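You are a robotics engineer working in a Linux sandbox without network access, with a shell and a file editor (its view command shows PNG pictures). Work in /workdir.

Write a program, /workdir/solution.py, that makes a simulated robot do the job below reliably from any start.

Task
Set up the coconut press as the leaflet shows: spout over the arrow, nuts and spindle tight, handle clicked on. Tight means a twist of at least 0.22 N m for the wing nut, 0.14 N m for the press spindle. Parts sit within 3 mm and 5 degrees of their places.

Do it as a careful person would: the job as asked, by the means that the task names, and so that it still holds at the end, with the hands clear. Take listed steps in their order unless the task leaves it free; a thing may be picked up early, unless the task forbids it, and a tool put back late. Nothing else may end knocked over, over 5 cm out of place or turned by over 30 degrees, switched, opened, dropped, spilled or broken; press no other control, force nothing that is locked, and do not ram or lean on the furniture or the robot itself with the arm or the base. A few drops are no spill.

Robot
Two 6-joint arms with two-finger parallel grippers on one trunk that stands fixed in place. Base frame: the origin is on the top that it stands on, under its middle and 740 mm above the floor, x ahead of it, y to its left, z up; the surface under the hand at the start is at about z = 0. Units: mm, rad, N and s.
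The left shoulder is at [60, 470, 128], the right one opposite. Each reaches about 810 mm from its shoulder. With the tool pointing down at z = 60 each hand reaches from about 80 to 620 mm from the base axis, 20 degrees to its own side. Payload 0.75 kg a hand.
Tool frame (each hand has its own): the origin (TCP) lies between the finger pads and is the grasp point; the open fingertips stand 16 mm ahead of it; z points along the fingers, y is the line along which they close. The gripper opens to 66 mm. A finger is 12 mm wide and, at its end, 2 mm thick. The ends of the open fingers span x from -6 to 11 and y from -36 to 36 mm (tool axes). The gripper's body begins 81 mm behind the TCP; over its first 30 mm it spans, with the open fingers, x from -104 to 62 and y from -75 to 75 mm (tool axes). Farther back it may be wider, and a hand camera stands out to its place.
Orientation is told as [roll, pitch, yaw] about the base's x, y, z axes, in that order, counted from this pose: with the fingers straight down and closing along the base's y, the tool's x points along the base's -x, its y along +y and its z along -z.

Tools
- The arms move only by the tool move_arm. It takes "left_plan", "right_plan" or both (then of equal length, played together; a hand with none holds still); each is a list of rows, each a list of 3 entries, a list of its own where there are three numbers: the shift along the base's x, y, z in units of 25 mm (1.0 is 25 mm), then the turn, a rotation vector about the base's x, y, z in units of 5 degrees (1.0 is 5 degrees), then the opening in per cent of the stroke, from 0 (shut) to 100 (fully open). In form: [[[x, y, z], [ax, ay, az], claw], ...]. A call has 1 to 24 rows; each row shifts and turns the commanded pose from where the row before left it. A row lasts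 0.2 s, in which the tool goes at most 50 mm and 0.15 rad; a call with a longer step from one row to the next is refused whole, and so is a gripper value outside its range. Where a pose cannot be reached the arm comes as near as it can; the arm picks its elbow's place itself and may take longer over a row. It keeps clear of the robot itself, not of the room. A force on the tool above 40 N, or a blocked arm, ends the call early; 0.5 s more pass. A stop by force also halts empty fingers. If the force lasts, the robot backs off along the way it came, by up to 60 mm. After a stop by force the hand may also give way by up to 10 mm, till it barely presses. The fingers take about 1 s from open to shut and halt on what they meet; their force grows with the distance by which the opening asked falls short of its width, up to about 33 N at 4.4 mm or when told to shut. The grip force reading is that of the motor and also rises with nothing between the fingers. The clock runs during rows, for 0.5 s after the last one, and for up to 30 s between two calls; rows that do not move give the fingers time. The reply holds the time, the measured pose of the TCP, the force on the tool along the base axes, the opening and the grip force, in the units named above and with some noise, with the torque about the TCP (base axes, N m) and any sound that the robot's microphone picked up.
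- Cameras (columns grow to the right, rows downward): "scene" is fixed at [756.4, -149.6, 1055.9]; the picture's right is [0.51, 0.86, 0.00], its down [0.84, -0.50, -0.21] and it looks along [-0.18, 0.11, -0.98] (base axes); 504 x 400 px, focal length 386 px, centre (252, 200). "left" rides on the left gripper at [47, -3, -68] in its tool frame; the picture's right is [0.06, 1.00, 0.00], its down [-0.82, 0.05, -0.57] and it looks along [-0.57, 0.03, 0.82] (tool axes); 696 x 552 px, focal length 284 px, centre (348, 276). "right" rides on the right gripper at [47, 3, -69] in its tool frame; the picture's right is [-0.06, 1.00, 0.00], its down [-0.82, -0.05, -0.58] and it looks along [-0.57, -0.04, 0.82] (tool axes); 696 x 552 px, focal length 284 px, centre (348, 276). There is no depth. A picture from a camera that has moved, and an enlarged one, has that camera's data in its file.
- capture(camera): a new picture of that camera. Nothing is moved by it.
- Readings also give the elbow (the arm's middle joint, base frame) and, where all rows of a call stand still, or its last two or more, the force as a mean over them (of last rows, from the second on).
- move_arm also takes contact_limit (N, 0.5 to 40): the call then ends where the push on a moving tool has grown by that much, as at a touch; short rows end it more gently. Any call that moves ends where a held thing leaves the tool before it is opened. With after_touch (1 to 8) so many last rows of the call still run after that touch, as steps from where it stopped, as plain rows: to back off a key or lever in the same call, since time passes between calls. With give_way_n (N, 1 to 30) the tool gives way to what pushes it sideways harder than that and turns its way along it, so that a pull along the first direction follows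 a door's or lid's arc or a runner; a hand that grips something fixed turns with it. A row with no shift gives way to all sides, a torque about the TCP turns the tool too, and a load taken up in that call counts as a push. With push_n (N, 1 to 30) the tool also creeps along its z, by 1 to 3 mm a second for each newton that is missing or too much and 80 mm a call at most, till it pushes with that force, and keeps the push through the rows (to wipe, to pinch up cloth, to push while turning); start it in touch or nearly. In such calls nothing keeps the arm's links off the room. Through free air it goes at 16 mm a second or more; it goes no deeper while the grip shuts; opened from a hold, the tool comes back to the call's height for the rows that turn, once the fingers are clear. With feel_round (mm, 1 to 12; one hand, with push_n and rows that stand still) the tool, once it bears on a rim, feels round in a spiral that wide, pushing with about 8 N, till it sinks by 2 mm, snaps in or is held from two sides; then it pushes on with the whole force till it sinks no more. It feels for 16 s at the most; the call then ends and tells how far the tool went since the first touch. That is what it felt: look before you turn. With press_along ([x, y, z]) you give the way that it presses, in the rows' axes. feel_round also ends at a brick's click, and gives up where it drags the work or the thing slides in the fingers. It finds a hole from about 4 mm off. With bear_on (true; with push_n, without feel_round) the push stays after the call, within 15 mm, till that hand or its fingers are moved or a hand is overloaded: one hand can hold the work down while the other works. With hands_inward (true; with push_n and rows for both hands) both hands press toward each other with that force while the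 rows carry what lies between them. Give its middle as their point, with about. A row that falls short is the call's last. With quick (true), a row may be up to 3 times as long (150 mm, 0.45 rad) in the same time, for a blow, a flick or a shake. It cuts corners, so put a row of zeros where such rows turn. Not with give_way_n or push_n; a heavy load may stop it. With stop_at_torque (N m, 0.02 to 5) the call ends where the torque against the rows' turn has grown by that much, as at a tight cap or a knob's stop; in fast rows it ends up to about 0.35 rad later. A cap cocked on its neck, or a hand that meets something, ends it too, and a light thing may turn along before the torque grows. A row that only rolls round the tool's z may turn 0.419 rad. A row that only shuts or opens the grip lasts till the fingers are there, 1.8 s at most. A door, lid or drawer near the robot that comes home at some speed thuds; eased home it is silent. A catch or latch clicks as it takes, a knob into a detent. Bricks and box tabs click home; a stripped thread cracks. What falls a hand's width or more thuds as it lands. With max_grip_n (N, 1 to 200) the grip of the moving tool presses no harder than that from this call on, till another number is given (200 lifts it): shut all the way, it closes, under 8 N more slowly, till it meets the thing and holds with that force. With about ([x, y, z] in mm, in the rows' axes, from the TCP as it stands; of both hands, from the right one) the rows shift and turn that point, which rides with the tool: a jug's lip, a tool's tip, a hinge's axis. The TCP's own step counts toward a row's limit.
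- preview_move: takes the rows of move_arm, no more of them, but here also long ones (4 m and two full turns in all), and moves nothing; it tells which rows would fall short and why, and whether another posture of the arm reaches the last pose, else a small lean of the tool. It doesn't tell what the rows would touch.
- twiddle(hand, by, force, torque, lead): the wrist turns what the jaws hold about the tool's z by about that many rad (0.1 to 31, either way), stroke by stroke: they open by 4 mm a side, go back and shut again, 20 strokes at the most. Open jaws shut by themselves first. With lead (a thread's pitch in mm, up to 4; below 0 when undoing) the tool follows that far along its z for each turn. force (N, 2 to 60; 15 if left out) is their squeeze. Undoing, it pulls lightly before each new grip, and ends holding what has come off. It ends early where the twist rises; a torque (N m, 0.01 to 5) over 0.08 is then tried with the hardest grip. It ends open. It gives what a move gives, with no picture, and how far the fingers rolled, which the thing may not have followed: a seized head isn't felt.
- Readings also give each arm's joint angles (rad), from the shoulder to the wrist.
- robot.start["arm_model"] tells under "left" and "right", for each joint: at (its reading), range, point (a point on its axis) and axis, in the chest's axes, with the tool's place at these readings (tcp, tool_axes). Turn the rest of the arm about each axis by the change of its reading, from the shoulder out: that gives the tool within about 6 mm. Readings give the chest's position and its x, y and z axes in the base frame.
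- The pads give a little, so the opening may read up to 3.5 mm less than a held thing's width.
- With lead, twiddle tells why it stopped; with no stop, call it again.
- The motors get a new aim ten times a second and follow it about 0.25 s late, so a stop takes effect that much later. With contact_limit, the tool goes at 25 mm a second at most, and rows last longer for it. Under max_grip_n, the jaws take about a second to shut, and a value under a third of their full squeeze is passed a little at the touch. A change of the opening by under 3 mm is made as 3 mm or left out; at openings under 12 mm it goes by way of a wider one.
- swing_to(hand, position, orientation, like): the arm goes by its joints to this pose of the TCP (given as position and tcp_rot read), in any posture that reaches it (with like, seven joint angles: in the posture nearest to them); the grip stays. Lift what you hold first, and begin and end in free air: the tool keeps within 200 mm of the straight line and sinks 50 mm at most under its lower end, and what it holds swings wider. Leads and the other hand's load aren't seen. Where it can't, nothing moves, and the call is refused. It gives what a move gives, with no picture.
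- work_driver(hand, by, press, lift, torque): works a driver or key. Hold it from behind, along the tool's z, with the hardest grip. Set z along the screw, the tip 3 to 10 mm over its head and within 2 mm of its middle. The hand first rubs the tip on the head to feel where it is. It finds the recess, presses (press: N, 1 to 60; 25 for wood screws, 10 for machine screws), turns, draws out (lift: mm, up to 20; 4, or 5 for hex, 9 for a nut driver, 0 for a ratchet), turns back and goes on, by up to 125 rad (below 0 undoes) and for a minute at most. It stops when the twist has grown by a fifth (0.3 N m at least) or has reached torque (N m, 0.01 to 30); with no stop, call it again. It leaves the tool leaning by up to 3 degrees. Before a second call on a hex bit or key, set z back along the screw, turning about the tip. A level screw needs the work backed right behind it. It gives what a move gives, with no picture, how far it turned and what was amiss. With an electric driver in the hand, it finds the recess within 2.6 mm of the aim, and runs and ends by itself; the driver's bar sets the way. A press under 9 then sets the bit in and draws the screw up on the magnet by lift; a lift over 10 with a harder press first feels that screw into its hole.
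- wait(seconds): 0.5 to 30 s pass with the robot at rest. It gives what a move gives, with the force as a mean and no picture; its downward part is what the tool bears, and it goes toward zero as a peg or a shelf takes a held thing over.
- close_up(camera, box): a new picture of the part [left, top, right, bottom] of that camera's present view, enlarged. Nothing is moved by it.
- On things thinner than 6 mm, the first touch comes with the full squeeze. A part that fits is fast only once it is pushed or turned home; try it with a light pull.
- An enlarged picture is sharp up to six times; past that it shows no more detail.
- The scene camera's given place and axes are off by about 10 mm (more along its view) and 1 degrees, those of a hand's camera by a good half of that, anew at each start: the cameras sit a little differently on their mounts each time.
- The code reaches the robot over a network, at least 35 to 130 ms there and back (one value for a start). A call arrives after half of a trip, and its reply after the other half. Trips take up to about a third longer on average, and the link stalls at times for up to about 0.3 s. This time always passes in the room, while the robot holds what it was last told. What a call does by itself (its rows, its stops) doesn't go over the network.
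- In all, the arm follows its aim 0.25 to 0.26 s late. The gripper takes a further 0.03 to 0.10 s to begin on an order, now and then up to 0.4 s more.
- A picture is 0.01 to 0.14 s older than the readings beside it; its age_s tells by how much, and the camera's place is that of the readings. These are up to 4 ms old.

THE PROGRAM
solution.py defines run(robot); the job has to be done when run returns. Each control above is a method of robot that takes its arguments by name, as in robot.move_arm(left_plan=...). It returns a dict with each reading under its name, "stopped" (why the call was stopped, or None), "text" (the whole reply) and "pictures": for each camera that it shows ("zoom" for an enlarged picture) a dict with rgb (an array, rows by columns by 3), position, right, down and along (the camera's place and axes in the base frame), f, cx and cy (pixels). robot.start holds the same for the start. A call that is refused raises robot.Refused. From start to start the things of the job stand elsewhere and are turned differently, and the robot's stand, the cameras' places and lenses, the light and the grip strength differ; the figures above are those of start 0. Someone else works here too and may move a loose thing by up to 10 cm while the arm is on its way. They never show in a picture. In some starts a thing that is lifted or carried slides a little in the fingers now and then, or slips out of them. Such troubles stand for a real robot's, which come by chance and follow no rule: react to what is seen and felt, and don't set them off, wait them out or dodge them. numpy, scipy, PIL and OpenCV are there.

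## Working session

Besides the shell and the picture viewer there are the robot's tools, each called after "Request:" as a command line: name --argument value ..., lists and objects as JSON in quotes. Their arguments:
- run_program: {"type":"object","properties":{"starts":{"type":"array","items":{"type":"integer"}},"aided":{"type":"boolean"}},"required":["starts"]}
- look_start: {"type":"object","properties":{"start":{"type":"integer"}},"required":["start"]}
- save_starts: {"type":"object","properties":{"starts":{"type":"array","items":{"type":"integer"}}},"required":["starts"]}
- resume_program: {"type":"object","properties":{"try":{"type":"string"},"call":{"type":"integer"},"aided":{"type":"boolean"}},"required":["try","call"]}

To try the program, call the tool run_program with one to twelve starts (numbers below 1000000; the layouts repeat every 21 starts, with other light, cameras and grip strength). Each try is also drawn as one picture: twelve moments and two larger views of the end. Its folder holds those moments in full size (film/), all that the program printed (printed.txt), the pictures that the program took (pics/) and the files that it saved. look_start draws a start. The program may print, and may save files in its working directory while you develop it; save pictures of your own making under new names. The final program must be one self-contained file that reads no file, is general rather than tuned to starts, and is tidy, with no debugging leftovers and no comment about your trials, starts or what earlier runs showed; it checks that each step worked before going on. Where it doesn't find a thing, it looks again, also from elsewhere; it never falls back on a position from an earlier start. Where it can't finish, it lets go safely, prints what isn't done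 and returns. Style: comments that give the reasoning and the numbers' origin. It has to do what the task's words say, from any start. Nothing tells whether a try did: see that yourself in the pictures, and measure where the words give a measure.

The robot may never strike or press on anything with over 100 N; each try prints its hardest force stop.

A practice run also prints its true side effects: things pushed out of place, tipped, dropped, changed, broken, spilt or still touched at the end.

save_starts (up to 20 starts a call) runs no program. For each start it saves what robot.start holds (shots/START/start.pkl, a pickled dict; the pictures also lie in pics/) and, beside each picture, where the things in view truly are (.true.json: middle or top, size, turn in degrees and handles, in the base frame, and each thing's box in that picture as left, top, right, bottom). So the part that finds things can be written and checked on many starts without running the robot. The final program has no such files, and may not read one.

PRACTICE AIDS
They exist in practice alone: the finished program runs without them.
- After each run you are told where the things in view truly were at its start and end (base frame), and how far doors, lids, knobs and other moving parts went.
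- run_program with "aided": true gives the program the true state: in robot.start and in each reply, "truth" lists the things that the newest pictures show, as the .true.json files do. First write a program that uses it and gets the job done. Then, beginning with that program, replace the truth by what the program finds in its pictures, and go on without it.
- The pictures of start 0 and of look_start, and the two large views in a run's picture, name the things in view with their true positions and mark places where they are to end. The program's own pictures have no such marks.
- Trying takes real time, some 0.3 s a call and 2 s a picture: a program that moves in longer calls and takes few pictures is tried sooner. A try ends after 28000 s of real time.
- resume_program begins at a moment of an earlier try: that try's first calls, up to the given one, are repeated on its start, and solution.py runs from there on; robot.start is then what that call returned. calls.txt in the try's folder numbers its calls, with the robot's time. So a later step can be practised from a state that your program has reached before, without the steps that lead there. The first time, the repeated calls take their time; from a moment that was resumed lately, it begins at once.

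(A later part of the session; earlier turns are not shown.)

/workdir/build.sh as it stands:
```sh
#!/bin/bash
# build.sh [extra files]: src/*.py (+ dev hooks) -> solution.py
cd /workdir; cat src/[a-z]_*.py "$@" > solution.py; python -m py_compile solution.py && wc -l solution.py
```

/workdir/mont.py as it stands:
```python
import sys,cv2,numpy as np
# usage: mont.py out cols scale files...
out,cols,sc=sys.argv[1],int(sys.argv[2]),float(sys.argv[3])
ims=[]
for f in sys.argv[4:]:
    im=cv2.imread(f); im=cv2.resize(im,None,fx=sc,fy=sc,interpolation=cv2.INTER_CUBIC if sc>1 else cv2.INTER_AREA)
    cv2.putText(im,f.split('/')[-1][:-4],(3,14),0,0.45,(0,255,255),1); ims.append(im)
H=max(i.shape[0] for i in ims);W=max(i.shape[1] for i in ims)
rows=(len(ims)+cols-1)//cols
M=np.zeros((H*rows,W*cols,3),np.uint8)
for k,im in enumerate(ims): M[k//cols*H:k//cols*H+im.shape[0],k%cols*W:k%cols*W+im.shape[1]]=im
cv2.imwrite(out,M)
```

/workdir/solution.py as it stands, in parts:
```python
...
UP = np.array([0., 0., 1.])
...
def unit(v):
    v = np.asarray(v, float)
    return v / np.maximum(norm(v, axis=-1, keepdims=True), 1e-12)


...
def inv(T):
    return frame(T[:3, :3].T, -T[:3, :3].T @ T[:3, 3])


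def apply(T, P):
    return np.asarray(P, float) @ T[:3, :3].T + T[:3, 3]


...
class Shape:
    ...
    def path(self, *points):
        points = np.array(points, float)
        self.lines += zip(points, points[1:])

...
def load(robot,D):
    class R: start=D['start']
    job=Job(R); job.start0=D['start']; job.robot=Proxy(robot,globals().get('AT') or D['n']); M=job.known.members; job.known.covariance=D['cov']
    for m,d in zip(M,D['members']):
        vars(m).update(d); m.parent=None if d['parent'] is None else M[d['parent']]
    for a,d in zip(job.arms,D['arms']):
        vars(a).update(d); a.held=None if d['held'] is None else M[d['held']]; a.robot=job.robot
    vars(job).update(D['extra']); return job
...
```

```bash
cd /workdir; grep -E '^(4[6-9]|5[0-9]|6[0-9]) ' runs/033_start3/trace.txt; sed -n 50,62p runs/033_start3/calls.txt | cut -c1-200; for s in 0 2 5; do echo ---- $s; cut -c1-170 runs/033_start$s/printed.txt | grep -v '^ *File\|^    ' | head -64; done
```

```text
46 right rows 5 p [503.3 -85.  114.3] f [-0.3  0.9  1.4] tq [-0.06, 0.04, -0.02] gap 40.0 0.0
48 left rows 5 p [514.   47.1  58.3] f [-5.9  3.9 -0.1] tq [0.02, -0.02, -0.07] gap 40.0 0.1
50 right rows 5 p [540.3 -93.4  66.7] f [-4.5 -3.7  0.9] tq [0.0, 0.05, -0.07] gap 40.0 0.0
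51 right rows 1 p [538.3 -89.3  67.1] f [-0.7 -1.7 -1. ] tq [-0.01, -0.01, -0.08] gap 40.0 0.1
52 left rows 1 p [514.3  44.7  58.5] f [-3.8  1.3 -0.7] tq [0.0, -0.05, -0.07] gap 12.4 33.0
53 right rows 1 p [537.9 -88.5  66.9] f [-1.7 -1.9 -0.8] tq [-0.02, -0.06, -0.03] gap 14.7 33.1
54 left rows 5 p [501.   44.6  58. ] f [12.1 -2.6 -3.6] tq [0.04, -0.11, 0.02] gap 12.3 33.1
54 right rows 5 p [522.1 -88.1  66. ] f [13.3  3.6  0.2] tq [-0.28, -0.07, 0.14] gap 15.1 32.9
55 left rows 2 p [488.   44.   57.8] f [14.7 -3.2 -5.4] tq [-0.11, -0.22, 0.13] gap 12.0 33.4
55 right rows 2 p [507.1 -87.6  65. ] f [16.2  5.8  0.7] tq [-0.42, -0.27, 0.04] gap 15.2 32.7
56 left rows 2 p [474.7  43.7  57.5] f [12.  -3.7 -4.2] tq [0.01, -0.08, 0.08] gap 11.8 32.9
56 right rows 2 p [490.8 -86.1  64.7] f [13.4  3.5 -0.7] tq [-0.33, -0.1, 0.14] gap 15.2 32.7
57 left rows 2 p [466.4  44.2  57.5] f [ 0.1 -1.1 -0.2] tq [0.05, 0.02, -0.16] gap 11.6 32.8
57 right rows 2 p [447.4 -65.   61.9] f [ 0.2 -0.5 -0.3] tq [-0.01, 0.0, 0.01] gap 0.0 25.8
59 left rows 1 p [465.4  44.4  57.8] f [-2.5  1.6 -0.7] tq [0.0, -0.02, 0.01] gap 23.5 0.0
60 left rows 5 p [474.1  79.9  90.5] f [ 5.2 -2.7 -1.7] tq [-0.01, 0.04, 0.05] gap 23.5 0.1
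61 left rows 24 p [339.5 460.  254.5] f [3.4 0.  1.9] tq [-0.03, -0.04, -0.03] gap 23.5 0.1
62 left rows 3 p [297.3 495.6 266.7] f [ 2.3 -0.5  2.3] tq [-0.02, -0.07, -0.07] gap 23.5 0.0
63 left rows 1 p [301.2 497.5 257.8] f [0.2 0.7 1.9] tq [-0.09, 0.07, -0.06] gap 23.5 0.1
65 right rows 1 p [446.5 -64.4  61.6] f [-0.5 -1.4 -1.1] tq [-0.03, -0.04, -0.04] gap 12.0 0.1
66 right rows 5 p [419.8 -58.9 102.7] f [ 2.   4.7 -0.7] tq [0.04, -0.05, 0.0] gap 12.0 0.1
67 right rows 24 p [ 340.4 -484.8  254.7] f [ 2.8 -0.2  1.6] tq [-0.03, -0.03, -0.01] gap 12.0 0.0
68 right rows 3 p [ 301.2 -502.6  263.7] f [3.6 0.1 2. ] tq [-0.06, -0.04, -0.05] gap 12.0 0.1
69 right rows 1 p [ 304.  -501.7  257.9] f [-1.1  0.1  0. ] tq [-0.06, -0.04, -0.02] gap 12.0 0.1
50 137.8 s move_arm
51 138.6 s move_arm
52 139.9 s move_arm
53 141.1 s move_arm
54 142.7 s move_arm
55 143.7 s move_arm
56 144.8 s move_arm
57 146.4 s move_arm
58 147.3 s swing_to
59 148.3 s move_arm
60 149.9 s move_arm
61 155.4 s move_arm
62 156.7 s move_arm
---- 0
   [11] left sees base 0.73 n319 moved [-0.3  5.3  3.6] [-18.9   6.9   8.8] err [ 2.  -5.4 -0. ] yaw -0.9 tilt 0.0/0
   [16] left sees base 0.77 n284 moved [0.1 0.6 0.4] [ 1.2  3.7 -1. ] err [ 1.  -4.7 -0. ] yaw -0.8 tilt 0.0/0
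   [22] left sees base 0.74 n279 moved [-0.6  0.6  0.7] [ 0.3 -1.8  1.8] err [-0.5 -5.6 -0. ] yaw -0.3 tilt 0.0/0
   [30] right sees base 0.74 n287 moved [-4.1  2.1  2. ] [  1.9 -10.3 -14. ] err [-1.4 -3.6 -0. ] yaw -0.3 tilt 0.0/0
   [34] right sees base 0.77 n287 moved [ 0.2  0.6 -0.3] [-3.2 -1.6 -1.2] err [-1.1 -2.7 -0. ] yaw -0.4 tilt 0.0/0
[41] fetch_base
   [59] STOPPED stopped in row 2 (right hand): the held thing left the tool; the commanded pose is now the measured one
Mishap: the arms were stopped in row 2 (right hand): the held thing left the tool; the commanded pose is now the measured one.
[59] recover
[70] fetch_base
[70] find base
   found [439.1  44.7  -0. ]  err [-2.9 -1.2 -0. ] yaw -0.5 tilt 0.0/0
   [79] left sees base 0.65 n346 moved [0.2 0.4 0.3] [-0.8  2.  -0.2] err [-3.7 -1.8 -0. ] yaw -0.3 tilt 0.0/0
   [82] right sees base 0.70 n424 moved [0.  0.5 0.3] [-0.3  1.5 -1.1] err [-3.5 -2.  -0. ] yaw -0.2 tilt 0.0/0
   [101] left sees base 0.67 n357 moved [ 0.1 -0.  -3.3] [ 1.8 -6.1 -0.4] err [-5.2 -2.5 -0. ] yaw -0.2 tilt 0.0/0
   base at [353.8  23.5  -0. ]  err [-5.2 -2.5 -0. ] yaw -0.3 tilt 0.0/0
arrow 0.0
== 0prep done at call 109, sim 247s real 364s
[109] take pan right lean 10/0 at [ 593.1 -187.7   10. ]
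   [113] right sees pan 0.73 n347 moved [-0.1  0.   0.7] [-1.4 -1.1  0.2] err [-5.5 -4.   0.1] yaw -0.0 tilt 0.1/0
   [123] right sees pan 0.69 n135 moved [-1.3 -0.9  0.5] [ 2.3 -0.5  1.1] err [-4.8 -3.6  1.2] yaw -2.2 tilt 1.4/0
   gap 1.2 32.6
   [127] right sees pan 0.71 n145 moved [ 0.5 -0.3 -0.5] [-0.7  0.6 -2.2] err [-6.4 -3.5  2.8] yaw -2.2 tilt 0.6/1
   [127] r tilt 0.8 yaw -0.5 off 3.5 h 148.1 xy [ 0.7 -3.4] f [3.9 8.4 1.5]
   [130] right sees pan 0.71 n142 moved [-0.   0.4  0.4] [ 0.1 -0.4 -1.7] err [-5.5 -2.9  1.6] yaw -1.6 tilt 0.5/1
   [130] right sees base 0.41 n166 NO moved [ 0.  -0.  -0.2] [-0.1  0.4 -0.7] err [-5.2 -2.6 -0. ] yaw -0.5 tilt 0.0/0
   [130] r tilt 0.5 yaw -0.1 off 0.3 h 10.5 xy [ 0.1 -0.4] f [-0.2 -1.4 -1.4]
   [140] right sees base 0.44 n170 NO moved [-0.   0.  -0.1] [-0.4  0.4 -0.9] err [-5.2 -2.6 -0. ] yaw -0.5 tilt 0.0/0
   [140] r tilt 0.5 yaw 1.3 off 1.0 h -0.1 xy [ 0.  -0.9] f [-1.7 -1.7  0.7]
   [144] SEATED pan tilt 0.1 yaw 2.1 off 1.2 h -0.6 xy [-0.5 -1. ] TRUE rel [16. -2. 31.] yaw 1.0 tilt 0
== 1pan done at call 144, sim 296s real 456s
[144] take basket right lean 20/0 at [ 362.2 -313.4    5.3]
   [150] right sees basket 0.81 n262 moved [-0.5 -0.2 -0. ] [1.9 0.8 0.2] err [-4.8 -2.6  0.3] yaw 0.0 tilt 9.4/9
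   [157] right sees basket 0.81 n164 moved [ 1.8 -1.   0. ] [-0.2  1.3  1.8] err [-4.8 -2.6  0.8] yaw 0.0 tilt 10.6/11
   gap 2.3 33.4
   [162] right sees basket 0.85 n157 moved [2.  3.2 0. ] [-3.2  1.9 -0.4] err [-6.  -2.1 -0.2] yaw 0.0 tilt 3.9/4
   [162] r tilt 3.9 yaw 0.0 off 4.5 h 146.5 xy [ 4.2 -3.9] f [3.8 8.3 1.3]
   [165] r tilt 0.5 yaw 0.0 off 1.2 h 11.8 xy [ 1.3 -0.8] f [1.3 3.5 0. ]
   [180] r tilt 0.0 yaw 0.0 off 0.3 h 10.2 xy [ 0.1 -0.3] f [-0.7 -1.9 -2.4]
   [190] pressed 4 {'feel_round': 3}
   [191] right sees basket 0.72 n157 moved [-1.2  0.1 -0. ] [ 0.3 -1.4 -0.4] err [-5.2 -1.5 -0.8] yaw 0.0 tilt 0.7/1
   [191] right sees pan 0.75 n179 moved [-0.1 -0.   0.3] [1.5 0.2 0. ] err [-5.7 -3.7 -0.3] yaw -0.4 tilt 0.1/0
   [191] r tilt 0.5 yaw 0.0 off 2.6 h 0.8 xy [ 2.6 -1.3] f [1.9 3.7 2.3]
   [194] SEATED basket tilt 0.3 yaw 0.0 off 2.4 h -0.1 xy [ 2.1 -0.8] TRUE rel [ 1.  2. 57.] yaw -79.0 tilt 0
== 2basket done at call 194, sim 378s real 637s
[194] take bundle right lean 40/0 at [630.1 -85.    7.5]
   [199] right sees bundle 0.70 n159 moved [-0.1 -3.7  0. ] [ 2.6  2.  -9.2] err [-3.3 -2.  -1.1] yaw 0.0 tilt 0.7/0
   gap 55.8 3.6
   to free place [500.   0.   0.]
   [211] right sees bundle 0.71 n139 moved [-1.1 -3.2  0. ] [  1.9  -1.5 -10.7] err [-4.5 -1.3 -0.1] yaw 0.0 tilt 3.6/5
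   [211] r tilt 3.6 yaw 0.0 off 3.4 h 12.4 xy [-1.6 -4.1] f [ 5.1  3.7 -0.9]
   [214] r tilt 2.3 yaw 0.0 off 1.3 h 7.0 xy [ 0.5 -1.8] f [-2.  -2.4 -0.2]
   [217] r tilt 0.5 yaw 0.0 off 2.9 h -0.7 xy [-0.6 -3. ] f [-5.4 -5.   0.6]
   [221] right sees bundle 0.76 n142 moved [-0.2  0.5 -0. ] [ 0.5 -0.3 -3.9] err [-4.7 -0.1 -1.7] yaw 0.0 tilt 0.5/0
[221] take bundle left lean 20/0 at [505.5   2.   -1.2]
   [227] left sees bundle 0.62 n172 moved [-0.7 -0.1 -0. ] [-1.7 -3.3 -2.3] err [-3.9 -2.9 -3.1] yaw 0.0 tilt 0.6/0
   gap 56.2 6.2
   [240] left sees base 0.67 n56 moved [ 0.1 -0.2  0.2] [ 1.4  0.8 -1.3] err [-5.  -2.5 -0. ] yaw -0.5 tilt 0.0/0
   [240] l tilt 0.6 yaw 0.0 off 0.3 h 151.4 xy [-0.2 -0.4] f [ 3.4 -4.4  0. ]
   [243] l tilt 0.2 yaw 0.0 off 0.3 h 77.6 xy [-0.3  0. ] f [ 1.2 -2.5  1.1]
   [246] l tilt 0.3 yaw 0.0 off 1.3 h 41.6 xy [0.  1.5] f [0.5 0.  0.5]
   [250] l tilt 0.4 yaw 0.0 off 0.6 h 37.6 xy [-0.4  0.1] f [ 1.7 -2.7 -0.9]
   [253] left sees bundle 0.59 n74 moved [-2.1 -0.6 -0. ] [-0.4 -2.  -2.1] err [-4.2 -3.1 -2.7] yaw 0.0 tilt 0.7/0
   [253] SEATED bundle tilt 0.7 yaw 0.0 off 1.3 h -2.2 xy [-1.3 -0.2] TRUE rel [-1. -1. 50.] yaw 93.0 tilt 0
---- 2
   [12] left sees base 0.77 n289 moved [ 1.4  0.7 -1.4] [ 1.2 10.3  3.8] err [ 5.6  1.2 -0. ] yaw -0.6 tilt 0.0/0
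   [17] left sees base 0.76 n296 moved [ 0.2 -1.1  0.5] [ 6.1 -2.9 -2.4] err [ 6.3 -2.3 -0. ] yaw -0.3 tilt 0.0/0
   [21] left sees base 0.72 n294 moved [-0.3  0.2 -0. ] [-1.3 -1.6  0.8] err [ 5.9 -2.2 -0. ] yaw -0.3 tilt 0.0/0
   [28] right sees base 0.77 n304 moved [ 1.   0.2 -0.4] [ 0.9  9.  -1.9] err [ 4.5 -2.4 -0. ] yaw -0.4 tilt 0.0/0
   [31] right sees base 0.76 n297 moved [ 0.3  0.3 -0.2] [-1.5 -2.4 -0.3] err [ 5.  -1.6 -0. ] yaw -0.4 tilt 0.0/0
   [35] right sees base 0.78 n322 moved [-0.7 -0.2 -0.1] [ 0.1 -2.6  2.3] err [ 5.5 -1.4 -0. ] yaw -0.4 tilt 0.0/0
[38] fetch_base
   [69] left sees base 0.64 n393 moved [-0.2 -0.1  0.1] [-1.9  0.2 -0.4] err [ 5.3  0.7 -0. ] yaw -0.0 tilt 0.0/0
   base at [344.   23.8   0. ]  err [5.  0.8 0. ] yaw -0.1 tilt 0.0/0
arrow 0.0
== 0prep done at call 77, sim 172s real 273s
[77] take pan right lean 0/0 at [ 591.7 -211.2   10. ]
   [90] right sees pan 0.77 n167 moved [ 0.1 -0.1  1.7] [-1.2 -1.2 -0.4] err [ 4.  -1.8 -0.7] yaw -0.0 tilt 0.6/1
   gap 2.1 33.0
   to free place [ 540. -240.   10.]
   [95] r tilt 0.4 yaw 0.2 off 1.6 h 22.5 xy [-1.5  0.6] f [-2.1 -0.8 -3.6]
   [98] r tilt 0.0 yaw 0.8 off 0.7 h 4.9 xy [ 0.4 -0.6] f [ 1.8  1.  -0.9]
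   [104] r tilt 0.1 yaw -0.0 off 2.0 h -0.6 xy [ 1.3 -1.5] f [4.6 2.  7.3]
[108] take pan right lean 10/0 at [ 541.5 -238.2    9.7]
   [121] right sees pan 0.65 n159 moved [ 1.  -0.7  2.7] [ 3.9  0.7 -1. ] err [ 3.9 -0.8  0.3] yaw -1.4 tilt 1.5/1
   gap 0.9 32.9
   [125] r tilt 0.9 yaw 0.5 off 1.1 h 151.4 xy [ 0.3 -1.2] f [3.2 7.1 1.5]
   [128] r tilt 0.4 yaw -0.6 off 0.7 h 12.2 xy [0.6 0.4] f [ 1.4  2.3 -1.9]
   [135] r tilt 0.1 yaw 0.4 off 0.7 h 0.3 xy [0.6 0.3] f [-2.4 -3.2  3.4]
   [139] SEATED pan tilt 0.2 yaw 0.6 off 0.7 h -0.4 xy [0.6 0.3] TRUE rel [14.  1. 31.] yaw 0.0 tilt 0
== 1pan done at call 139, sim 269s real 448s
[139] take basket right lean 20/0 at [ 420.  -318.3   10. ]
   [145] right sees basket 0.09 n252 NO moved [2.8 0.1 0. ] [-0.5  3.3 -2.4] err [-17.  -56.3   0. ] yaw 0.0 tilt 0.0/0
Mishap: the basket is not where it was.
[145] recover
[151] find basket
   found [ 449.7 -240.    10. ]  err [ 4.7 -1.  -0. ] yaw 0.0 tilt 0.0/0
[152] take basket right lean 20/0 at [ 449.7 -240.    10. ]
   gap 2.7 33.1
   [165] right sees basket 0.85 n174 moved [ 2.7 -2.2  0. ] [ 2.6  2.9 -0.5] err [ 5.  -0.6 -0. ] yaw 0.0 tilt 3.4/4
   [165] r tilt 3.4 yaw 0.0 off 3.1 h 149.2 xy [ 3.5 -3. ] f [4.4 7.9 1.5]
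   [169] r tilt 0.1 yaw 0.0 off 1.4 h 10.0 xy [-0.4 -1.3] f [-0.7 -0.4  0.8]
   [177] r tilt 0.3 yaw 0.0 off 1.6 h 0.5 xy [-1.6 -0.1] f [-1.1 -2.6  4.8]
   [181] SEATED basket tilt 0.2 yaw 0.0 off 1.4 h -0.5 xy [-1.5  0. ] TRUE rel [ 0. -1. 57.] yaw -32.0 tilt 0
== 2basket done at call 181, sim 335s real 563s
[181] take bundle right lean 20/0 at [ 556.1 -354.4   10. ]
   [186] right sees bundle 0.70 n177 moved [0.1 0.6 0. ] [-0.   0.8 -1.4] err [ 4.5 -1.7 -1.1] yaw 0.0 tilt 0.3/0
   gap 55.5 5.1
   [198] r tilt 0.9 yaw 0.0 off 3.3 h 142.5 xy [0.5 3.4] f [-3.9 -5.9 -4. ]
   [200] r tilt 0.4 yaw 0.0 off 1.0 h 76.9 xy [ 0.9 -0.7] f [ 1.8  3.2 -0.2]
   [209] r tilt 0.1 yaw 0.0 off 1.5 h 40.7 xy [ 1.4 -0.7] f [-0.2 -0.2 -0.7]
   [212] r tilt 0.7 yaw 0.0 off 0.3 h 35.8 xy [-0.6  0.1] f [ 2.2  3.6 -2.4]
   [215] right sees bundle 0.57 n61 moved [ 1.6 -1.3  0. ] [-0.9  1.6 -2.7] err [ 5.5  0.7 -3.2] yaw 0.0 tilt 1.0/0
   [215] SEATED bundle tilt 1.0 yaw 0.0 off 2.1 h -2.3 xy [-0.2  2. ] TRUE rel [-2. -1. 50.] yaw -231.0 tilt 0
   [220] right sees bundle 0.61 n179 moved [0.4 2.8 0. ] [-2.   0.  -2.8] err [ 5.   0.3 -3.3] yaw 0.0 tilt 2.2/0
   [220] SEATED bundle tilt 2.4 yaw 0.0 off 2.3 h -2.5 xy [-1.8  3. ] TRUE rel [-2. -1. 50.] yaw -231.0 tilt 0
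Mishap: the bundle does not sit right.
[220] recover
Mishap: the bundle is out of reach.
[227] recover
Mishap: the bundle is out of reach.
[229] recover
Mishap: the bundle is out of reach.
[231] recover
Mishap: the bundle is out of reach.
Traceback (most recent call last):
<run_path>.Trouble: the bundle is out of reach
== fail done at call 233, sim 444s real 755s
---- 5
   [11] left sees base 0.79 n320 moved [-0.2  1.  -4.3] [10.4 17.2  1.6] err [ 7.  -5.2 -0. ] yaw 0.9 tilt 0.0/0
   [15] left sees base 0.77 n288 moved [ 0.5  1.1 -0.7] [-4.5  1.5  2.1] err [ 6.6 -2.2 -0. ] yaw 0.4 tilt 0.0/0
   [27] right sees base 0.66 n310 moved [ 1.  -0.6  0.8] [ 4.5 10.4 -5.8] err [ 5.9 -3.6 -0. ] yaw 0.5 tilt 0.0/0
   [30] right sees base 0.59 n290 moved [-1.  -1.4  0.5] [3.9 1.2 8.7] err [ 4.  -2.9 -0. ] yaw 0.0 tilt 0.0/0
[35] fetch_base
   [55] STOPPED stopped in row 2 (right hand): the held thing left the tool; the commanded pose is now the measured one
Mishap: the arms were stopped in row 2 (right hand): the held thing left the tool; the commanded pose is now the measured one.
[55] recover
[66] fetch_base
[66] find base
   found [483.8  64.9  -0. ]  err [ 3.8 -3.1 -0. ] yaw 0.8 tilt 0.0/0
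   [96] left sees base 0.67 n500 moved [ 0.2 -0.1 -1.1] [-7.8  2.8  0.7] err [ 2.5 -5.5  0. ] yaw -0.0 tilt 0.0/0
   base at [360.4  31.5   0. ]  err [ 2.4 -5.5  0. ] yaw 0.0 tilt 0.0/0
   [105] scene sees base 0.84 n587 moved [ 0.2 -0.1 -0. ] [ 0.3 -0.3 -2.5] err [ 2.3 -5.5 -0. ] yaw 0.0 tilt 0.0/0
arrow 3.141592653589793
== 0prep done at call 105, sim 235s real 365s
[105] take pan right lean 30/0 at [ 637.5 -162.7   10. ]
   [109] right sees pan 0.62 n408 moved [-0.2  0.  -0.4] [1.2 1.2 0.5] err [ 2.  -5.5  0.2] yaw -0.1 tilt 0.1/0
   [116] right sees pan 0.37 n233 moved [ 0.9  0.5 -0.5] [0.2 2.7 1.4] err [ 2.5 -4.9 -0.1] yaw 3.3 tilt 1.3/1
   gap 2.0 32.7
   to free place [ 340. -440.    0.]
   [121] right sees pan 0.47 n214 moved [-0.1 -0.8 -2.1] [1.8 0.5 0.8] err [ 1.1 -8.5  0.9] yaw 2.9 tilt 0.5/2
   [121] r tilt 0.5 yaw -0.1 off 1.6 h 24.9 xy [1.6 0.4] f [ 0.4  0.4 -0.2]
   [124] right sees pan 0.47 n213 moved [ 0.1 -0.2 -0.7] [0.4 0.  0. ] err [ 0.6 -8.1  0.7] yaw 2.6 tilt 0.1/2
   [124] r tilt 0.1 yaw -1.4 off 0.3 h 5.7 xy [ 0.3 -0.1] f [-0.1 -0.2  0.9]
   [128] right sees pan 0.50 n219 moved [-0.2  0.2 -1.5] [ 0.8  0.3 -0.2] err [ 0.5 -7.4  0.5] yaw 1.1 tilt 0.6/0
   [128] r tilt 0.6 yaw -0.9 off 1.8 h 0.4 xy [ 1.7 -0.1] f [-3.   1.5 11. ]
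   [132] right sees pan 0.65 n338 moved [ 0.4 -0.7 -1.6] [0.7 1.5 0.3] err [-0.1 -7.1  0.3] yaw -0.4 tilt 0.2/0
[132] take pan right lean 10/0 at [ 338.4 -438.5    0.2]
   [138] right sees pan 0.56 n362 moved [ 0.3 -0.2  0. ] [ 2.5  1.1 -0.9] err [-0.4 -5.  -0.1] yaw -0.3 tilt 0.2/0
   [144] right sees pan 0.47 n216 moved [ 0.6 -1.4  3.2] [3.8 1.7 0.5] err [ 0.1 -5.9 -0.2] yaw -2.9 tilt 0.2/1
   gap 0.8 33.3
   [149] r tilt 0.5 yaw 2.8 off 2.2 h 144.8 xy [ 0.1 -2.1] f [-0.4  0.3 -3.8]
   [153] right sees base 0.42 n210 NO moved [ 0.2 -0.1 -0.1] [-0.1 -0.4 -0.5] err [ 2.  -5.5 -0. ] yaw -0.1 tilt 0.0/0
   [153] r tilt 0.3 yaw 0.6 off 1.2 h 9.5 xy [-0.9 -0.9] f [ 0.3  1.  -1.6]
   [156] right sees base 0.47 n206 NO moved [ 0.1 -0.   0. ] [ 0.  -0.7 -0.6] err [ 2.  -5.5 -0. ] yaw -0.1 tilt 0.0/0
   [156] r tilt 0.3 yaw 0.2 off 0.9 h -0.6 xy [-0.3 -0.9] f [1.7 2.3 8.9]
   [160] right sees pan 0.68 n286 moved [ 0.3 -0.3 -0.1] [1.  0.7 1.1] err [ 0.8 -6.2  0.3] yaw 0.0 tilt 0.1/0
   [160] SEATED pan tilt 0.2 yaw 0.3 off 1.3 h 0.4 xy [-0.4 -1.2] TRUE rel [16. -1. 31.] yaw 0.0 tilt 0
== 1pan done at call 160, sim 336s real 550s
[160] take basket right lean 20/0 at [ 409.7 -341.4   10. ]
   [166] right sees basket 0.76 n261 moved [0.3 0.1 0. ] [-1.9 -1.5 -0.9] err [ 1.3 -6.9 -0.2] yaw 0.0 tilt 0.2/0
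   [174] right sees basket 0.69 n174 moved [-2.5 -0.   0. ] [ 2.2 -2.4  1.4] err [ 1.4 -6.5  0.1] yaw 0.0 tilt 2.7/3
   gap 2.2 32.9
   [178] r tilt 0.0 yaw 0.0 off 3.8 h 147.4 xy [0.5 3.8] f [6.2 7.4 2.8]
   [181] r tilt 0.1 yaw 0.0 off 1.5 h 12.8 xy [-0.4  1.4] f [ 1.1  0.9 -0.2]
   [184] r tilt 0.2 yaw 0.0 off 2.2 h 0.4 xy [-0.4  2.1] f [ 2.1  1.2 10.4]
   [188] SEATED basket tilt 0.2 yaw 0.0 off 2.3 h 0.1 xy [-0.8  2.2] TRUE rel [ 2.  1. 57.] yaw -125.0 tilt 0
== 2basket done at call 188, sim 382s real 642s
[188] take bundle right lean 20/0 at [ 447.5 -180.4   10. ]
   [193] right sees bundle 0.68 n179 moved [0.2 0.1 0. ] [ 0.6 -0.8 -1.7] err [ 3.1 -6.2 -1.4] yaw 0.0 tilt 0.1/0
   gap 56.2 6.6
   [201] r tilt 0.8 yaw 0.0 off 2.7 h 142.0 xy [ 0.8 -2.8] f [-3.8 -8.  -4.1]
   [204] r tilt 0.1 yaw 0.0 off 1.0 h 77.0 xy [-0.4  0.8] f [ 1.5  2.6 -0.3]
   [213] r tilt 0.3 yaw 0.0 off 1.0 h 43.6 xy [ 0.2 -1.1] f [1.  0.4 0.5]
   [215] r tilt 1.0 yaw 0.0 off 0.4 h 38.5 xy [ 0.6 -0.1] f [-0.5 -1.6 -0.5]
   [218] right sees bundle 0.63 n61 moved [-5.5  5.4 -0. ] [-3.2 -5.5 -4.4] err [ 4.3 -4.3 -5.7] yaw 0.0 tilt 6.8/0
   [218] SEATED bundle tilt 6.8 yaw 0.0 off 2.3 h -4.7 xy [4.3 2.6] TRUE rel [-1. -2. 50.] yaw 48.0 tilt 0
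   [223] right sees bundle 0.58 n174 moved [-0.4 -4.2  0. ] [ 0.5  0.5 -5.8] err [ 3.2 -5.7 -9.5] yaw 0.0 tilt 6.1/0
   [223] right sees base 0.57 n178 moved [-0.   0.4 -0. ] [-2.3  0.8  3.2] err [ 1.6 -5.1 -0. ] yaw -0.2 tilt 0.0/0
   [223] SEATED bundle tilt 6.1 yaw 0.0 off 4.0 h -10.6 xy [4.8 3.1] TRUE rel [-1. -2. 50.] yaw 48.0 tilt 0
Mishap: the bundle does not sit right.
[223] recover
Mishap: the bundle is out of reach.
```

```bash
cd /workdir; python mont.py tmp/m.png 3 0.7 runs/033_start0/o0253.jpg runs/033_start2/o0215.jpg runs/033_start5/o0218.jpg runs/033_start0/o0258.jpg runs/033_start2/o0220.jpg runs/033_start5/o0223.jpg
```

```text
(no output)
```

View /workdir/tmp/m.png

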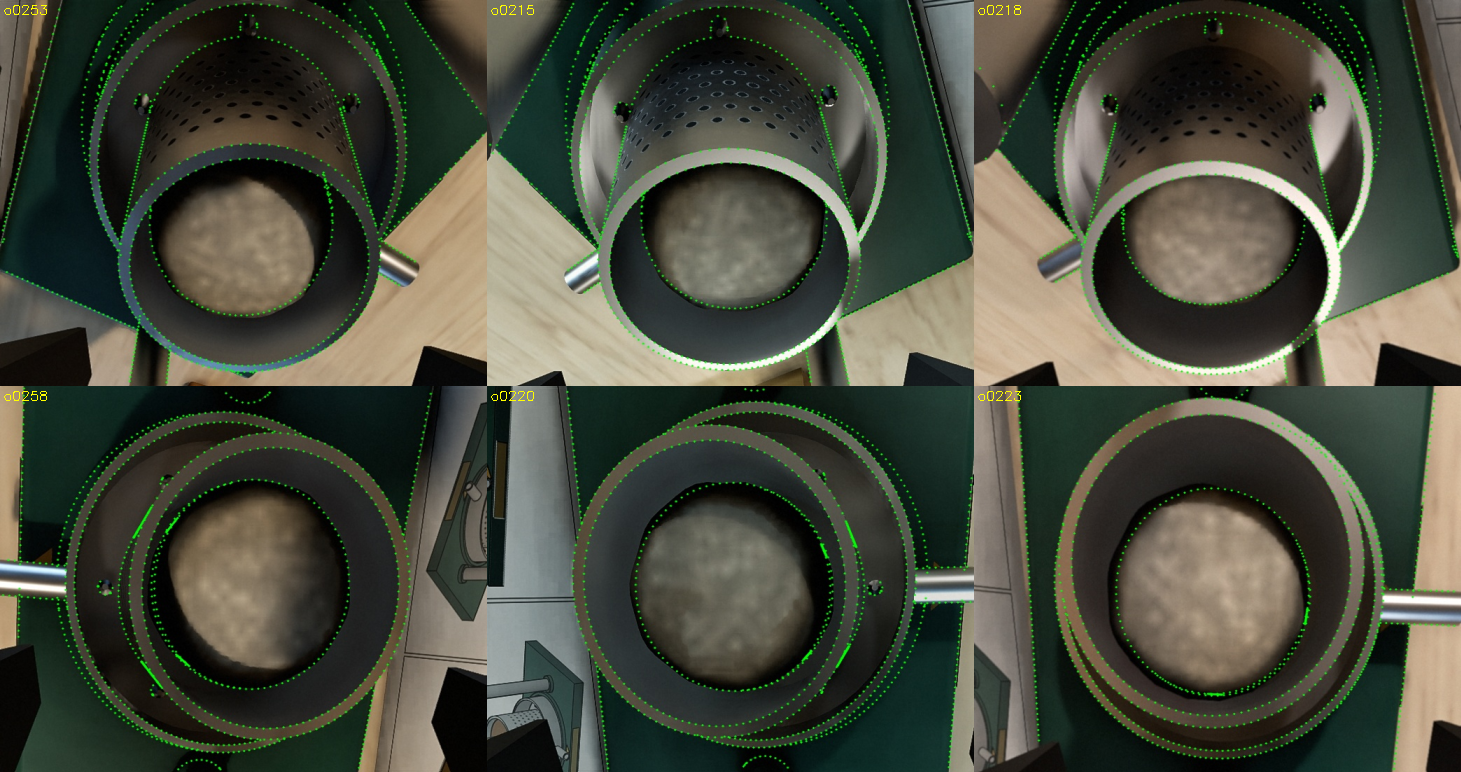

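```bash
cd /workdir; echo 0; grep -E '^(5[3-9]|8[5-9]|9[0-9]) ' runs/033_start0/trace.txt; echo 5; grep -E '^(49|5[0-5]|8[0-9]|9[0-4]) ' runs/033_start5/trace.txt; echo 2;  grep -E '^(5[0-9]|6[0-5]) ' runs/033_start2/trace.txt
```

```text
0
53 left rows 1 p [507.8 119.9  71.5] f [0.3 1.3 3.1] tq [0.06, 0.08, 0.02] gap 12.5 33.4
54 right rows 1 p [496.5 -11.   67.5] f [-0.2  0.9 -0.6] tq [0.0, -0.09, 0.08] gap 14.8 33.2
55 left rows 4 p [494.7 117.1  70.6] f [13.2 -1.6 -2.6] tq [0.02, -0.09, 0.04] gap 12.1 33.3
55 right rows 4 p [482.5 -12.6  66.3] f [11.9  4.9  0.7] tq [-0.32, -0.18, 0.03] gap 14.8 32.7
56 left rows 2 p [479.4 114.3  69.4] f [11.2  0.  -3.5] tq [0.04, -0.04, -0.06] gap 11.3 32.9
56 right rows 2 p [466.9 -14.1  65.4] f [12.6  6.4  0.4] tq [-0.36, -0.19, 0.06] gap 14.8 32.9
57 left rows 2 p [465.7 112.8  68.7] f [11.2  0.1 -3.3] tq [0.05, -0.04, 0.03] gap 11.3 32.5
57 right rows 2 p [450.9 -16.3  64.4] f [10.1  6.2  0.2] tq [-0.23, -0.13, 0.09] gap 14.8 33.0
58 left rows 2 p [452.3 109.5  67.9] f [12.1 -1.2 -6.2] tq [0.0, -0.03, 0.02] gap 10.9 32.8
58 right rows 2 p [436.2 -18.4  63.7] f [ 9.2  5.5 -0.6] tq [-0.02, -0.06, 0.1] gap 14.8 33.2
59 left rows 2 p [441.5 109.5  67. ] f [-0.8 -1.5  0.2] tq [0.05, 0.01, -0.09] gap 10.5 33.7
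59 right rows 2 p [406.7 -11.6  67.8] f [-1.6 -2.5 -0.2] tq [0.04, 0.04, 0.02] gap 0.0 26.0
85 left rows 1 p [440.3 112.6  52.1] f [-1.  -2.2  0.3] tq [0.0, 0.0, 0.07] gap 13.7 33.1
86 right rows 1 p [437.9 -19.1  37.1] f [-3.7 -0.6  0.3] tq [0.1, -0.03, -0.1] gap 14.0 32.7
87 left rows 4 p [426.7 104.9  51.1] f [11.5  0.  -1.7] tq [-0.01, -0.04, 0.1] gap 11.7 33.1
87 right rows 4 p [424.3 -20.2  36.6] f [12.1  5.7 -0.4] tq [0.04, -0.09, -0.11] gap 12.5 33.3
88 left rows 2 p [411.5  99.1  49.7] f [11.4 -2.6 -3.6] tq [0.03, 0.01, -0.04] gap 10.9 32.9
88 right rows 2 p [407.1 -22.8  35.9] f [12.4  5.9 -1.8] tq [0.16, -0.04, 0.01] gap 12.1 33.4
89 left rows 2 p [395.8  93.4  48.2] f [ 9.8 -4.7 -5. ] tq [-0.04, -0.03, -0.08] gap 10.5 32.3
89 right rows 2 p [389.1 -25.5  35.3] f [13.5  8.2 -2.7] tq [0.12, -0.06, 0.03] gap 11.7 32.9
90 left rows 2 p [383.1  89.6  47.9] f [ 9.  -8.  -4.6] tq [-0.05, 0.02, -0.07] gap 10.1 33.3
90 right rows 2 p [372.9 -27.6  35.1] f [12.1 10.3 -3.1] tq [0.12, -0.01, -0.02] gap 11.3 32.4
91 left rows 2 p [371.7  85.6  47.2] f [ 7.7 -9.2 -0.7] tq [-0.07, 0.08, -0.15] gap 9.8 33.2
91 right rows 2 p [356.9 -30.2  35. ] f [11.8 11.6 -4.3] tq [0.08, 0.03, 0.09] gap 11.3 32.8
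92 left rows 1 p [360.7  81.6  46.7] f [  7.7 -11.2  -4. ] tq [-0.11, 0.04, -0.19] gap 9.4 33.0
92 right rows 1 p [341.5 -33.3  34.5] f [10.9 14.4 -6.7] tq [0.12, 0.1, 0.18] gap 11.3 33.2
93 left rows 1 p [359.7  81.   46.8] f [  4.5 -13.1  -4. ] tq [-0.18, 0.03, -0.21] gap 9.4 32.9
93 right rows 1 p [339.5 -33.9  34.4] f [10.7 17.5 -8.2] tq [0.19, 0.01, 0.24] gap 11.3 33.1
94 left rows 1 p [359.7  81.   46.8] f [  2.  -11.5  -2.3] tq [-0.14, 0.12, -0.15] gap 9.4 33.2
94 right rows 1 p [339.2 -34.1  34.5] f [ 8.3 14.4 -6.1] tq [0.16, -0.03, 0.28] gap 11.3 32.9
95 left rows 1 p [359.7  81.1  46.9] f [-1.4 -9.3 -2.7] tq [-0.16, 0.12, -0.1] gap 9.4 32.6
95 right rows 1 p [339.1 -34.1  34.5] f [ 4.4 14.  -6.4] tq [0.2, -0.04, 0.19] gap 11.3 33.0
96 left rows 3 p [359.5  80.6  46.5] f [0.3 0.1 1. ] tq [-0.01, 0.22, -0.05] gap 9.4 33.1
96 right rows 3 p [339.2 -34.1  34.4] f [-1.  -0.9  0.8] tq [0.04, 0.14, 0.06] gap 11.3 33.0
97 left rows 1 p [359.7  80.5  46.5] f [-0.1 -0.3 -0.4] tq [0.0, -0.03, 0.04] gap 40.2 0.1
98 left rows 6 p [393.8 114.3  85.2] f [-0.1  0.6 -1.6] tq [-0.06, -0.04, 0.01] gap 40.2 0.1
99 right rows 1 p [339.8 -34.   34.3] f [ 0.1 -0.8 -1. ] tq [0.02, 0.01, 0.02] gap 40.2 0.1
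5
49 left rows 1 p [533.1 149.8  60.7] f [ 1.9 -0.4 -0.7] tq [0.01, 0.1, -0.08] gap 14.0 32.9
50 right rows 1 p [548.2   2.5  64.6] f [ 1.3  2.7 -0.1] tq [-0.11, -0.01, -0.04] gap 14.0 32.4
51 left rows 5 p [521.3 144.1  61.1] f [11.9 -1.9  0.7] tq [0.02, -0.12, 0.06] gap 12.2 33.0
51 right rows 5 p [533.9  -1.2  63.2] f [14.6  9.   1.1] tq [0.05, -0.16, -0.04] gap 14.6 32.6
52 left rows 2 p [509.8 140.8  61. ] f [11.4  0.8 -0.1] tq [0.06, -0.16, 0.17] gap 12.0 33.3
52 right rows 2 p [517.5  -4.8  60.8] f [13.8  7.3  1.3] tq [-0.34, -0.24, -0.03] gap 15.0 32.7
53 left rows 2 p [495.1 137.8  60.5] f [10.9 -0.7 -0.2] tq [0.0, -0.11, 0.15] gap 11.6 32.9
53 right rows 2 p [501.1  -8.5  59.3] f [12.5  7.8 -2.1] tq [-0.25, -0.11, -0.02] gap 14.6 32.7
54 left rows 2 p [484.  134.8  60.6] f [13.   1.   0.4] tq [0.0, -0.04, 0.02] gap 11.6 33.3
54 right rows 2 p [487.1 -11.6  57.7] f [10.7  7.1 -1.3] tq [0.02, -0.24, 0.05] gap 14.8 33.3
55 left rows 2 p [474.6 132.5  60.2] f [ 0.6 -1.  -0.9] tq [-0.03, -0.13, -0.02] gap 11.2 32.7
55 right rows 2 p [459.7  -8.3  55.5] f [1.1 0.4 0.5] tq [0.01, 0.02, 0.03] gap 0.0 25.4
80 left rows 1 p [473.7 138.1  70.2] f [-2.6  3.2  2.2] tq [0.03, 0.1, -0.09] gap 14.0 33.4
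81 right rows 1 p [497.1  -8.3  62.5] f [3.9 4.4 0.2] tq [0.01, -0.1, 0.08] gap 12.4 32.9
82 left rows 4 p [461.6 130.5  70.2] f [12.6  0.  -3.3] tq [-0.08, -0.14, 0.06] gap 12.0 33.0
82 right rows 4 p [484.  -12.4  62.6] f [12.5  6.4 -0.5] tq [0.02, -0.2, 0.03] gap 12.4 33.3
83 left rows 2 p [447.3 125.1  69.9] f [10.6  0.8  0.1] tq [-0.03, -0.14, 0.08] gap 11.6 33.0
83 right rows 2 p [468.5 -15.8  62.1] f [13.4  8.   0.5] tq [0.04, -0.22, 0.01] gap 12.4 33.0
84 left rows 2 p [434.7 121.   70. ] f [ 8.7 -0.6 -0.4] tq [0.01, -0.08, -0.02] gap 11.4 32.5
84 right rows 2 p [452.  -20.3  61.7] f [14.6  7.3 -0.9] tq [-0.06, -0.11, -0.06] gap 12.4 32.6
85 left rows 2 p [424.9 117.4  69.9] f [9.4 0.3 0. ] tq [0.02, 0.03, -0.03] gap 11.4 33.2
85 right rows 2 p [438.9 -24.1  61.6] f [15.5  9.9 -0.9] tq [0.12, -0.2, -0.03] gap 12.4 32.9
86 left rows 2 p [412.7 112.7  69.7] f [ 9.  -3.3 -0.3] tq [0.03, -0.03, 0.0] gap 11.0 33.1
86 right rows 2 p [422.9 -27.6  61.2] f [15.4 10.3  0.3] tq [-0.01, -0.22, 0.01] gap 12.6 33.2
87 left rows 2 p [400.7 107.3  69.7] f [ 9.  -3.7 -0.2] tq [-0.08, -0.03, -0.15] gap 10.6 33.1
87 right rows 2 p [407.1 -30.8  61. ] f [15.2  9.1 -0.2] tq [-0.02, -0.06, -0.09] gap 12.6 33.1
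88 left rows 2 p [387.7 101.7  69.9] f [10.5 -4.4  0.2] tq [-0.09, 0.04, -0.18] gap 10.0 32.9
88 right rows 2 p [391.  -34.8  60.9] f [14.  12.  -0.1] tq [0.08, -0.37, -0.04] gap 12.6 33.4
89 left rows 2 p [375.4  96.7  69.9] f [ 7.2 -6.4  0. ] tq [-0.09, 0.05, -0.21] gap 9.6 33.3
89 right rows 2 p [376. -38.  61.] f [13.6 12.9 -0.1] tq [-0.04, -0.01, -0.09] gap 12.6 33.0
90 left rows 2 p [364.2  91.9  69.9] f [ 7.4 -6.4  0.5] tq [0.01, 0.0, -0.12] gap 9.2 33.1
90 right rows 2 p [360.9 -41.8  60.9] f [12.  13.6 -0.4] tq [0.14, -0.22, -0.09] gap 12.6 32.9
91 left rows 2 p [361.9  91.3  70. ] f [-2.   1.2 -0.4] tq [-0.08, 0.0, -0.05] gap 9.0 33.3
91 right rows 2 p [358.3 -42.   60.9] f [-2.6 -1.3  0. ] tq [-0.19, 0.01, 0.03] gap 12.4 32.5
92 left rows 1 p [362.4  91.3  69.9] f [-1.2 -0.3 -1.1] tq [-0.01, -0.04, -0.01] gap 40.0 0.0
93 left rows 6 p [379.  133.6 113. ] f [ 1.7 -1.5 -0.9] tq [-0.02, -0.06, 0.03] gap 40.0 0.2
94 right rows 1 p [359.8 -39.8  61.9] f [ 0.1  2.  -0.4] tq [-0.05, 0.05, -0.03] gap 40.4 0.1
2
50 left rows 1 p [517.2  81.7  60.1] f [-4.4  2.   1.2] tq [0.03, 0.04, 0.07] gap 12.3 32.6
51 right rows 1 p [508.8 -52.8  45.8] f [-2.2  0.1  0.1] tq [-0.02, 0.03, 0.0] gap 12.3 33.5
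52 left rows 5 p [503.3  82.   59.9] f [14.  -3.4 -2.9] tq [-0.05, -0.14, -0.01] gap 12.2 32.7
52 right rows 5 p [495.4 -51.6  45.7] f [13.6  0.6 -4. ] tq [0.06, -0.14, 0.1] gap 12.2 32.5
53 left rows 2 p [488.5  82.3  59.5] f [12.8 -4.9  0.3] tq [0.01, -0.22, 0.03] gap 12.0 32.9
53 right rows 2 p [480.5 -49.3  45.3] f [12.4  1.9 -3.5] tq [0.03, -0.21, -0.08] gap 12.0 32.8
54 left rows 2 p [474.1  82.2  59.4] f [12.2 -4.2  0.2] tq [-0.03, -0.17, 0.06] gap 12.0 32.9
54 right rows 2 p [466.4 -47.5  45.1] f [11.6  1.7 -3.3] tq [0.03, -0.17, -0.06] gap 11.8 32.5
55 left rows 2 p [458.9  82.2  58.9] f [11.8 -4.2  0.3] tq [-0.05, -0.1, 0.04] gap 11.8 33.2
55 right rows 2 p [451.1 -45.7  44.8] f [11.7  3.  -0.2] tq [0.04, -0.15, -0.04] gap 11.6 32.9
56 left rows 2 p [443.4  82.4  58.9] f [11.5 -3.7 -0.5] tq [0.0, -0.09, 0.03] gap 11.4 32.7
56 right rows 2 p [435.  -43.8  44.7] f [14.3  3.   0.6] tq [0.07, -0.02, 0.02] gap 11.2 32.9
57 left rows 2 p [429.8  83.2  58.6] f [10.9 -5.1  0.7] tq [-0.03, -0.07, 0.04] gap 11.4 32.1
57 right rows 2 p [421.2 -42.2  44.5] f [10.2  3.5  0.5] tq [0.06, -0.1, -0.03] gap 11.2 32.9
58 left rows 2 p [415.3  84.1  58.7] f [11.7 -6.1  0.7] tq [-0.07, -0.03, -0.05] gap 11.4 33.0
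58 right rows 2 p [406.6 -40.2  44.4] f [12.   6.3  0.3] tq [0.06, -0.07, 0.16] gap 11.2 33.0
59 left rows 2 p [400.2  84.9  58.8] f [10.4 -6.9 -0.7] tq [-0.12, 0.03, -0.13] gap 11.4 33.0
59 right rows 2 p [391.9 -38.9  44.7] f [11.9  7.4 -0.7] tq [0.11, 0.04, 0.12] gap 11.0 33.2
60 left rows 1 p [388.2  85.2  58.3] f [13.1 -8.  -1.9] tq [-0.16, -0.13, -0.01] gap 11.4 33.5
60 right rows 1 p [380.5 -37.7  44.3] f [11.2  8.8 -1.4] tq [0.19, -0.11, 0.04] gap 11.0 33.2
61 left rows 2 p [373.2  85.6  58.4] f [ 9.8 -8.1 -1. ] tq [-0.08, -0.05, 0.04] gap 11.4 33.2
61 right rows 2 p [365.8 -36.6  44.5] f [ 8.7  8.8 -2.9] tq [0.11, 0.0, -0.01] gap 10.8 33.0
62 left rows 2 p [359.3  85.9  58.6] f [ 9.8 -9.1 -3.1] tq [-0.1, 0.0, 0.02] gap 11.4 32.3
62 right rows 2 p [352.1 -35.9  44.7] f [ 8.2  8.7 -1.8] tq [0.12, -0.01, 0.06] gap 10.8 33.2
63 left rows 2 p [344.7  86.8  58.5] f [  9.9 -11.   -4.1] tq [-0.16, 0.08, -0.14] gap 11.4 33.1
63 right rows 2 p [337.8 -34.5  44.7] f [ 7.5 10.7 -2.4] tq [0.15, -0.01, 0.19] gap 10.6 32.4
64 left rows 1 p [344.7  86.7  58.5] f [-0.9  0.7 -0.3] tq [-0.03, 0.1, 0.02] gap 11.2 33.2
64 right rows 1 p [337.7 -34.4  44.7] f [-0.5  1.3  0.1] tq [0.15, 0.05, 0.0] gap 10.6 33.4
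65 left rows 1 p [345.4  86.3  58.7] f [ 1.9 -0.8 -0.5] tq [0.0, 0.0, -0.04] gap 40.3 0.2
```

```bash
cd /workdir; ./build.sh; cat > tmp/a.py <<'E'
import sys,pickle,glob; sys.path.insert(0,'/workdir')
from solution import *
np.set_printoptions(precision=1,suppress=True,linewidth=200)
for run,ns,a in (('033_start0',(243,246,250,253),0),('033_start2',(200,209,212,215),1),('033_start3',(219,222,229,233,236),1),('033_start5',(204,213,215,218),1),('032_start1',(176,179,187),1)):
  for n in ns:
    D=pickle.load(open(f'runs/{run}/p{n:04d}.pkl','rb')); th={t[0]:t[2] for t in D['things']}; T,gap,q=D['arms'][a]
    tr={t['name']:np.array(t['centre']) for t in D['truth']}
    if 'coconut press base' not in tr: print('nobase'); continue
    g=apply(th['base'],(0,0,80))-tr['coconut press base']
    c=tr['grated coconut bundle']+g; e=apply(th['bundle'],(0,0,27.5))
    h=unit(T[:3,2]*(1,1,0)); s=np.cross(UP,h); M=np.array([h,s,UP])
    print(run,n,'h',h,'true-base',M@(c-th['base'][:3,3]),'est-true',M@(e-c),'true in tool',apply(inv(T),c),'est',apply(inv(T),e))
E
python tmp/a.py
```

```text
1848 solution.py
033_start0 243 h [ 0.4 -0.9 -0. ] true-base [ -1.4  -0.5 128. ] est-true [ 1.1  0.7 -1.3] true in tool [ 8.5 -0.3 24.1] est [ 8.   0.4 25.7]
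033_start0 246 h [ 0.4 -0.9 -0. ] true-base [-2.7 -1.  92. ] est-true [ 2.3 -0.  -1.5] true in tool [ 9.7  0.4 23.3] est [ 8.   0.4 25.6]
033_start0 250 h [ 0.4 -0.9 -0. ] true-base [-1.4 -0.5 88. ] est-true [ 1.4 -0.1 -1.2] true in tool [ 8.9  0.4 24. ] est [ 8.   0.4 25.6]
033_start0 253 h [ 0.4 -0.9 -0. ] true-base [ 0.4 -1.4 50. ] est-true [ 0.5  1.2 -1. ] true in tool [ 18.3  -2.6 105.9] est [ 18.3  -1.4 107. ]
033_start2 200 h [ 0.5  0.9 -0. ] true-base [ -0.5   0.9 127. ] est-true [ 1.3 -1.3 -0.9] true in tool [ 8.4  1.1 26.8] est [ 7.4 -0.2 28.1]
033_start2 209 h [ 0.5  0.9 -0. ] true-base [-0.5  0.9 91. ] est-true [ 2.  -0.6 -1. ] true in tool [ 8.9  0.5 26.5] est [ 7.4 -0.1 28.1]
033_start2 212 h [ 0.5  0.9 -0. ] true-base [-1.4  0.4 86. ] est-true [ 1.2 -0.6 -1.2] true in tool [ 8.1  0.4 26.6] est [ 7.4 -0.1 28.1]
033_start2 215 h [ 0.5  0.9 -0. ] true-base [-1.9  1.3 50. ] est-true [ 2.2 -1.1 -1. ] true in tool [ 21.3   0.7 106.9] est [ 19.6  -0.4 108.5]
033_start3 219 h [ 0.6  0.8 -0. ] true-base [ -0.8  -0.6 127. ] est-true [ 0.7  0.  -0.1] true in tool [ 9.6  0.1 27.1] est [ 9.   0.1 27.4]
033_start3 222 h [ 0.6  0.8 -0. ] true-base [-1.4  0.3 88. ] est-true [ 0.2 -0.6 -1.1] true in tool [ 8.9  0.7 26.6] est [ 9.1  0.1 27.8]
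033_start3 229 h [ 0.6  0.8 -0. ] true-base [-2.2 -0.3 85. ] est-true [ 0.8  0.2 -1.3] true in tool [ 9.2 -0.4 26.7] est [ 8.9 -0.2 28.2]
033_start3 233 h [ 0.6  0.8 -0. ] true-base [-1.4  0.3 85. ] est-true [ 0.9  0.1 -1.6] true in tool [ 9.1 -0.3 26.5] est [ 8.8 -0.2 28.2]
033_start3 236 h [ 0.6  0.8 -0. ] true-base [-2.   1.1 50. ] est-true [ 3.8 -0.7 -1. ] true in tool [ 22.8  -0.7 104.1] est [ 19.6  -1.4 106.4]
033_start5 204 h [ 0.6  0.8 -0. ] true-base [  0.   0. 126.] est-true [ 0.8 -0.5  0.2] true in tool [ 8.4  0.4 24.9] est [ 7.6 -0.1 25. ]
033_start5 213 h [ 0.6  0.8 -0. ] true-base [-2.  1. 93.] est-true [ 1.4 -0.3 -0.3] true in tool [ 8.7  0.3 24.4] est [ 7.5 -0.1 25.1]
033_start5 215 h [ 0.6  0.8 -0. ] true-base [-1.4  0.2 88. ] est-true [ 0.9 -0.1 -0.7] true in tool [ 8.2  0.2 24. ] est [ 7.6  0.  25. ]
033_start5 218 h [ 0.6  0.8 -0. ] true-base [-2.2 -0.4 50. ] est-true [ 3.2  1.  -1. ] true in tool [ 20.6   1.1 104.1] est [ 17.8   1.9 106.1]
032_start1 176 h [ 0.5  0.9 -0. ] true-base [ -0.5   0.9 127. ] est-true [ 1.4 -0.5 -0.3] true in tool [10.   0.1 25.1] est [ 8.7 -0.3 25.9]
032_start1 179 h [ 0.5  0.9 -0. ] true-base [-1.7 -1.  87. ] est-true [ 1.8 -0.5 -1. ] true in tool [10.1  0.2 24.4] est [ 8.8 -0.3 26. ]
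032_start1 187 h [ 0.5  0.9 -0. ] true-base [-1.4  0.4 83. ] est-true [ 1.1 -0.6 -0.8] true in tool [ 9.9  0.2 24.5] est [ 9.1 -0.3 25.6]
```

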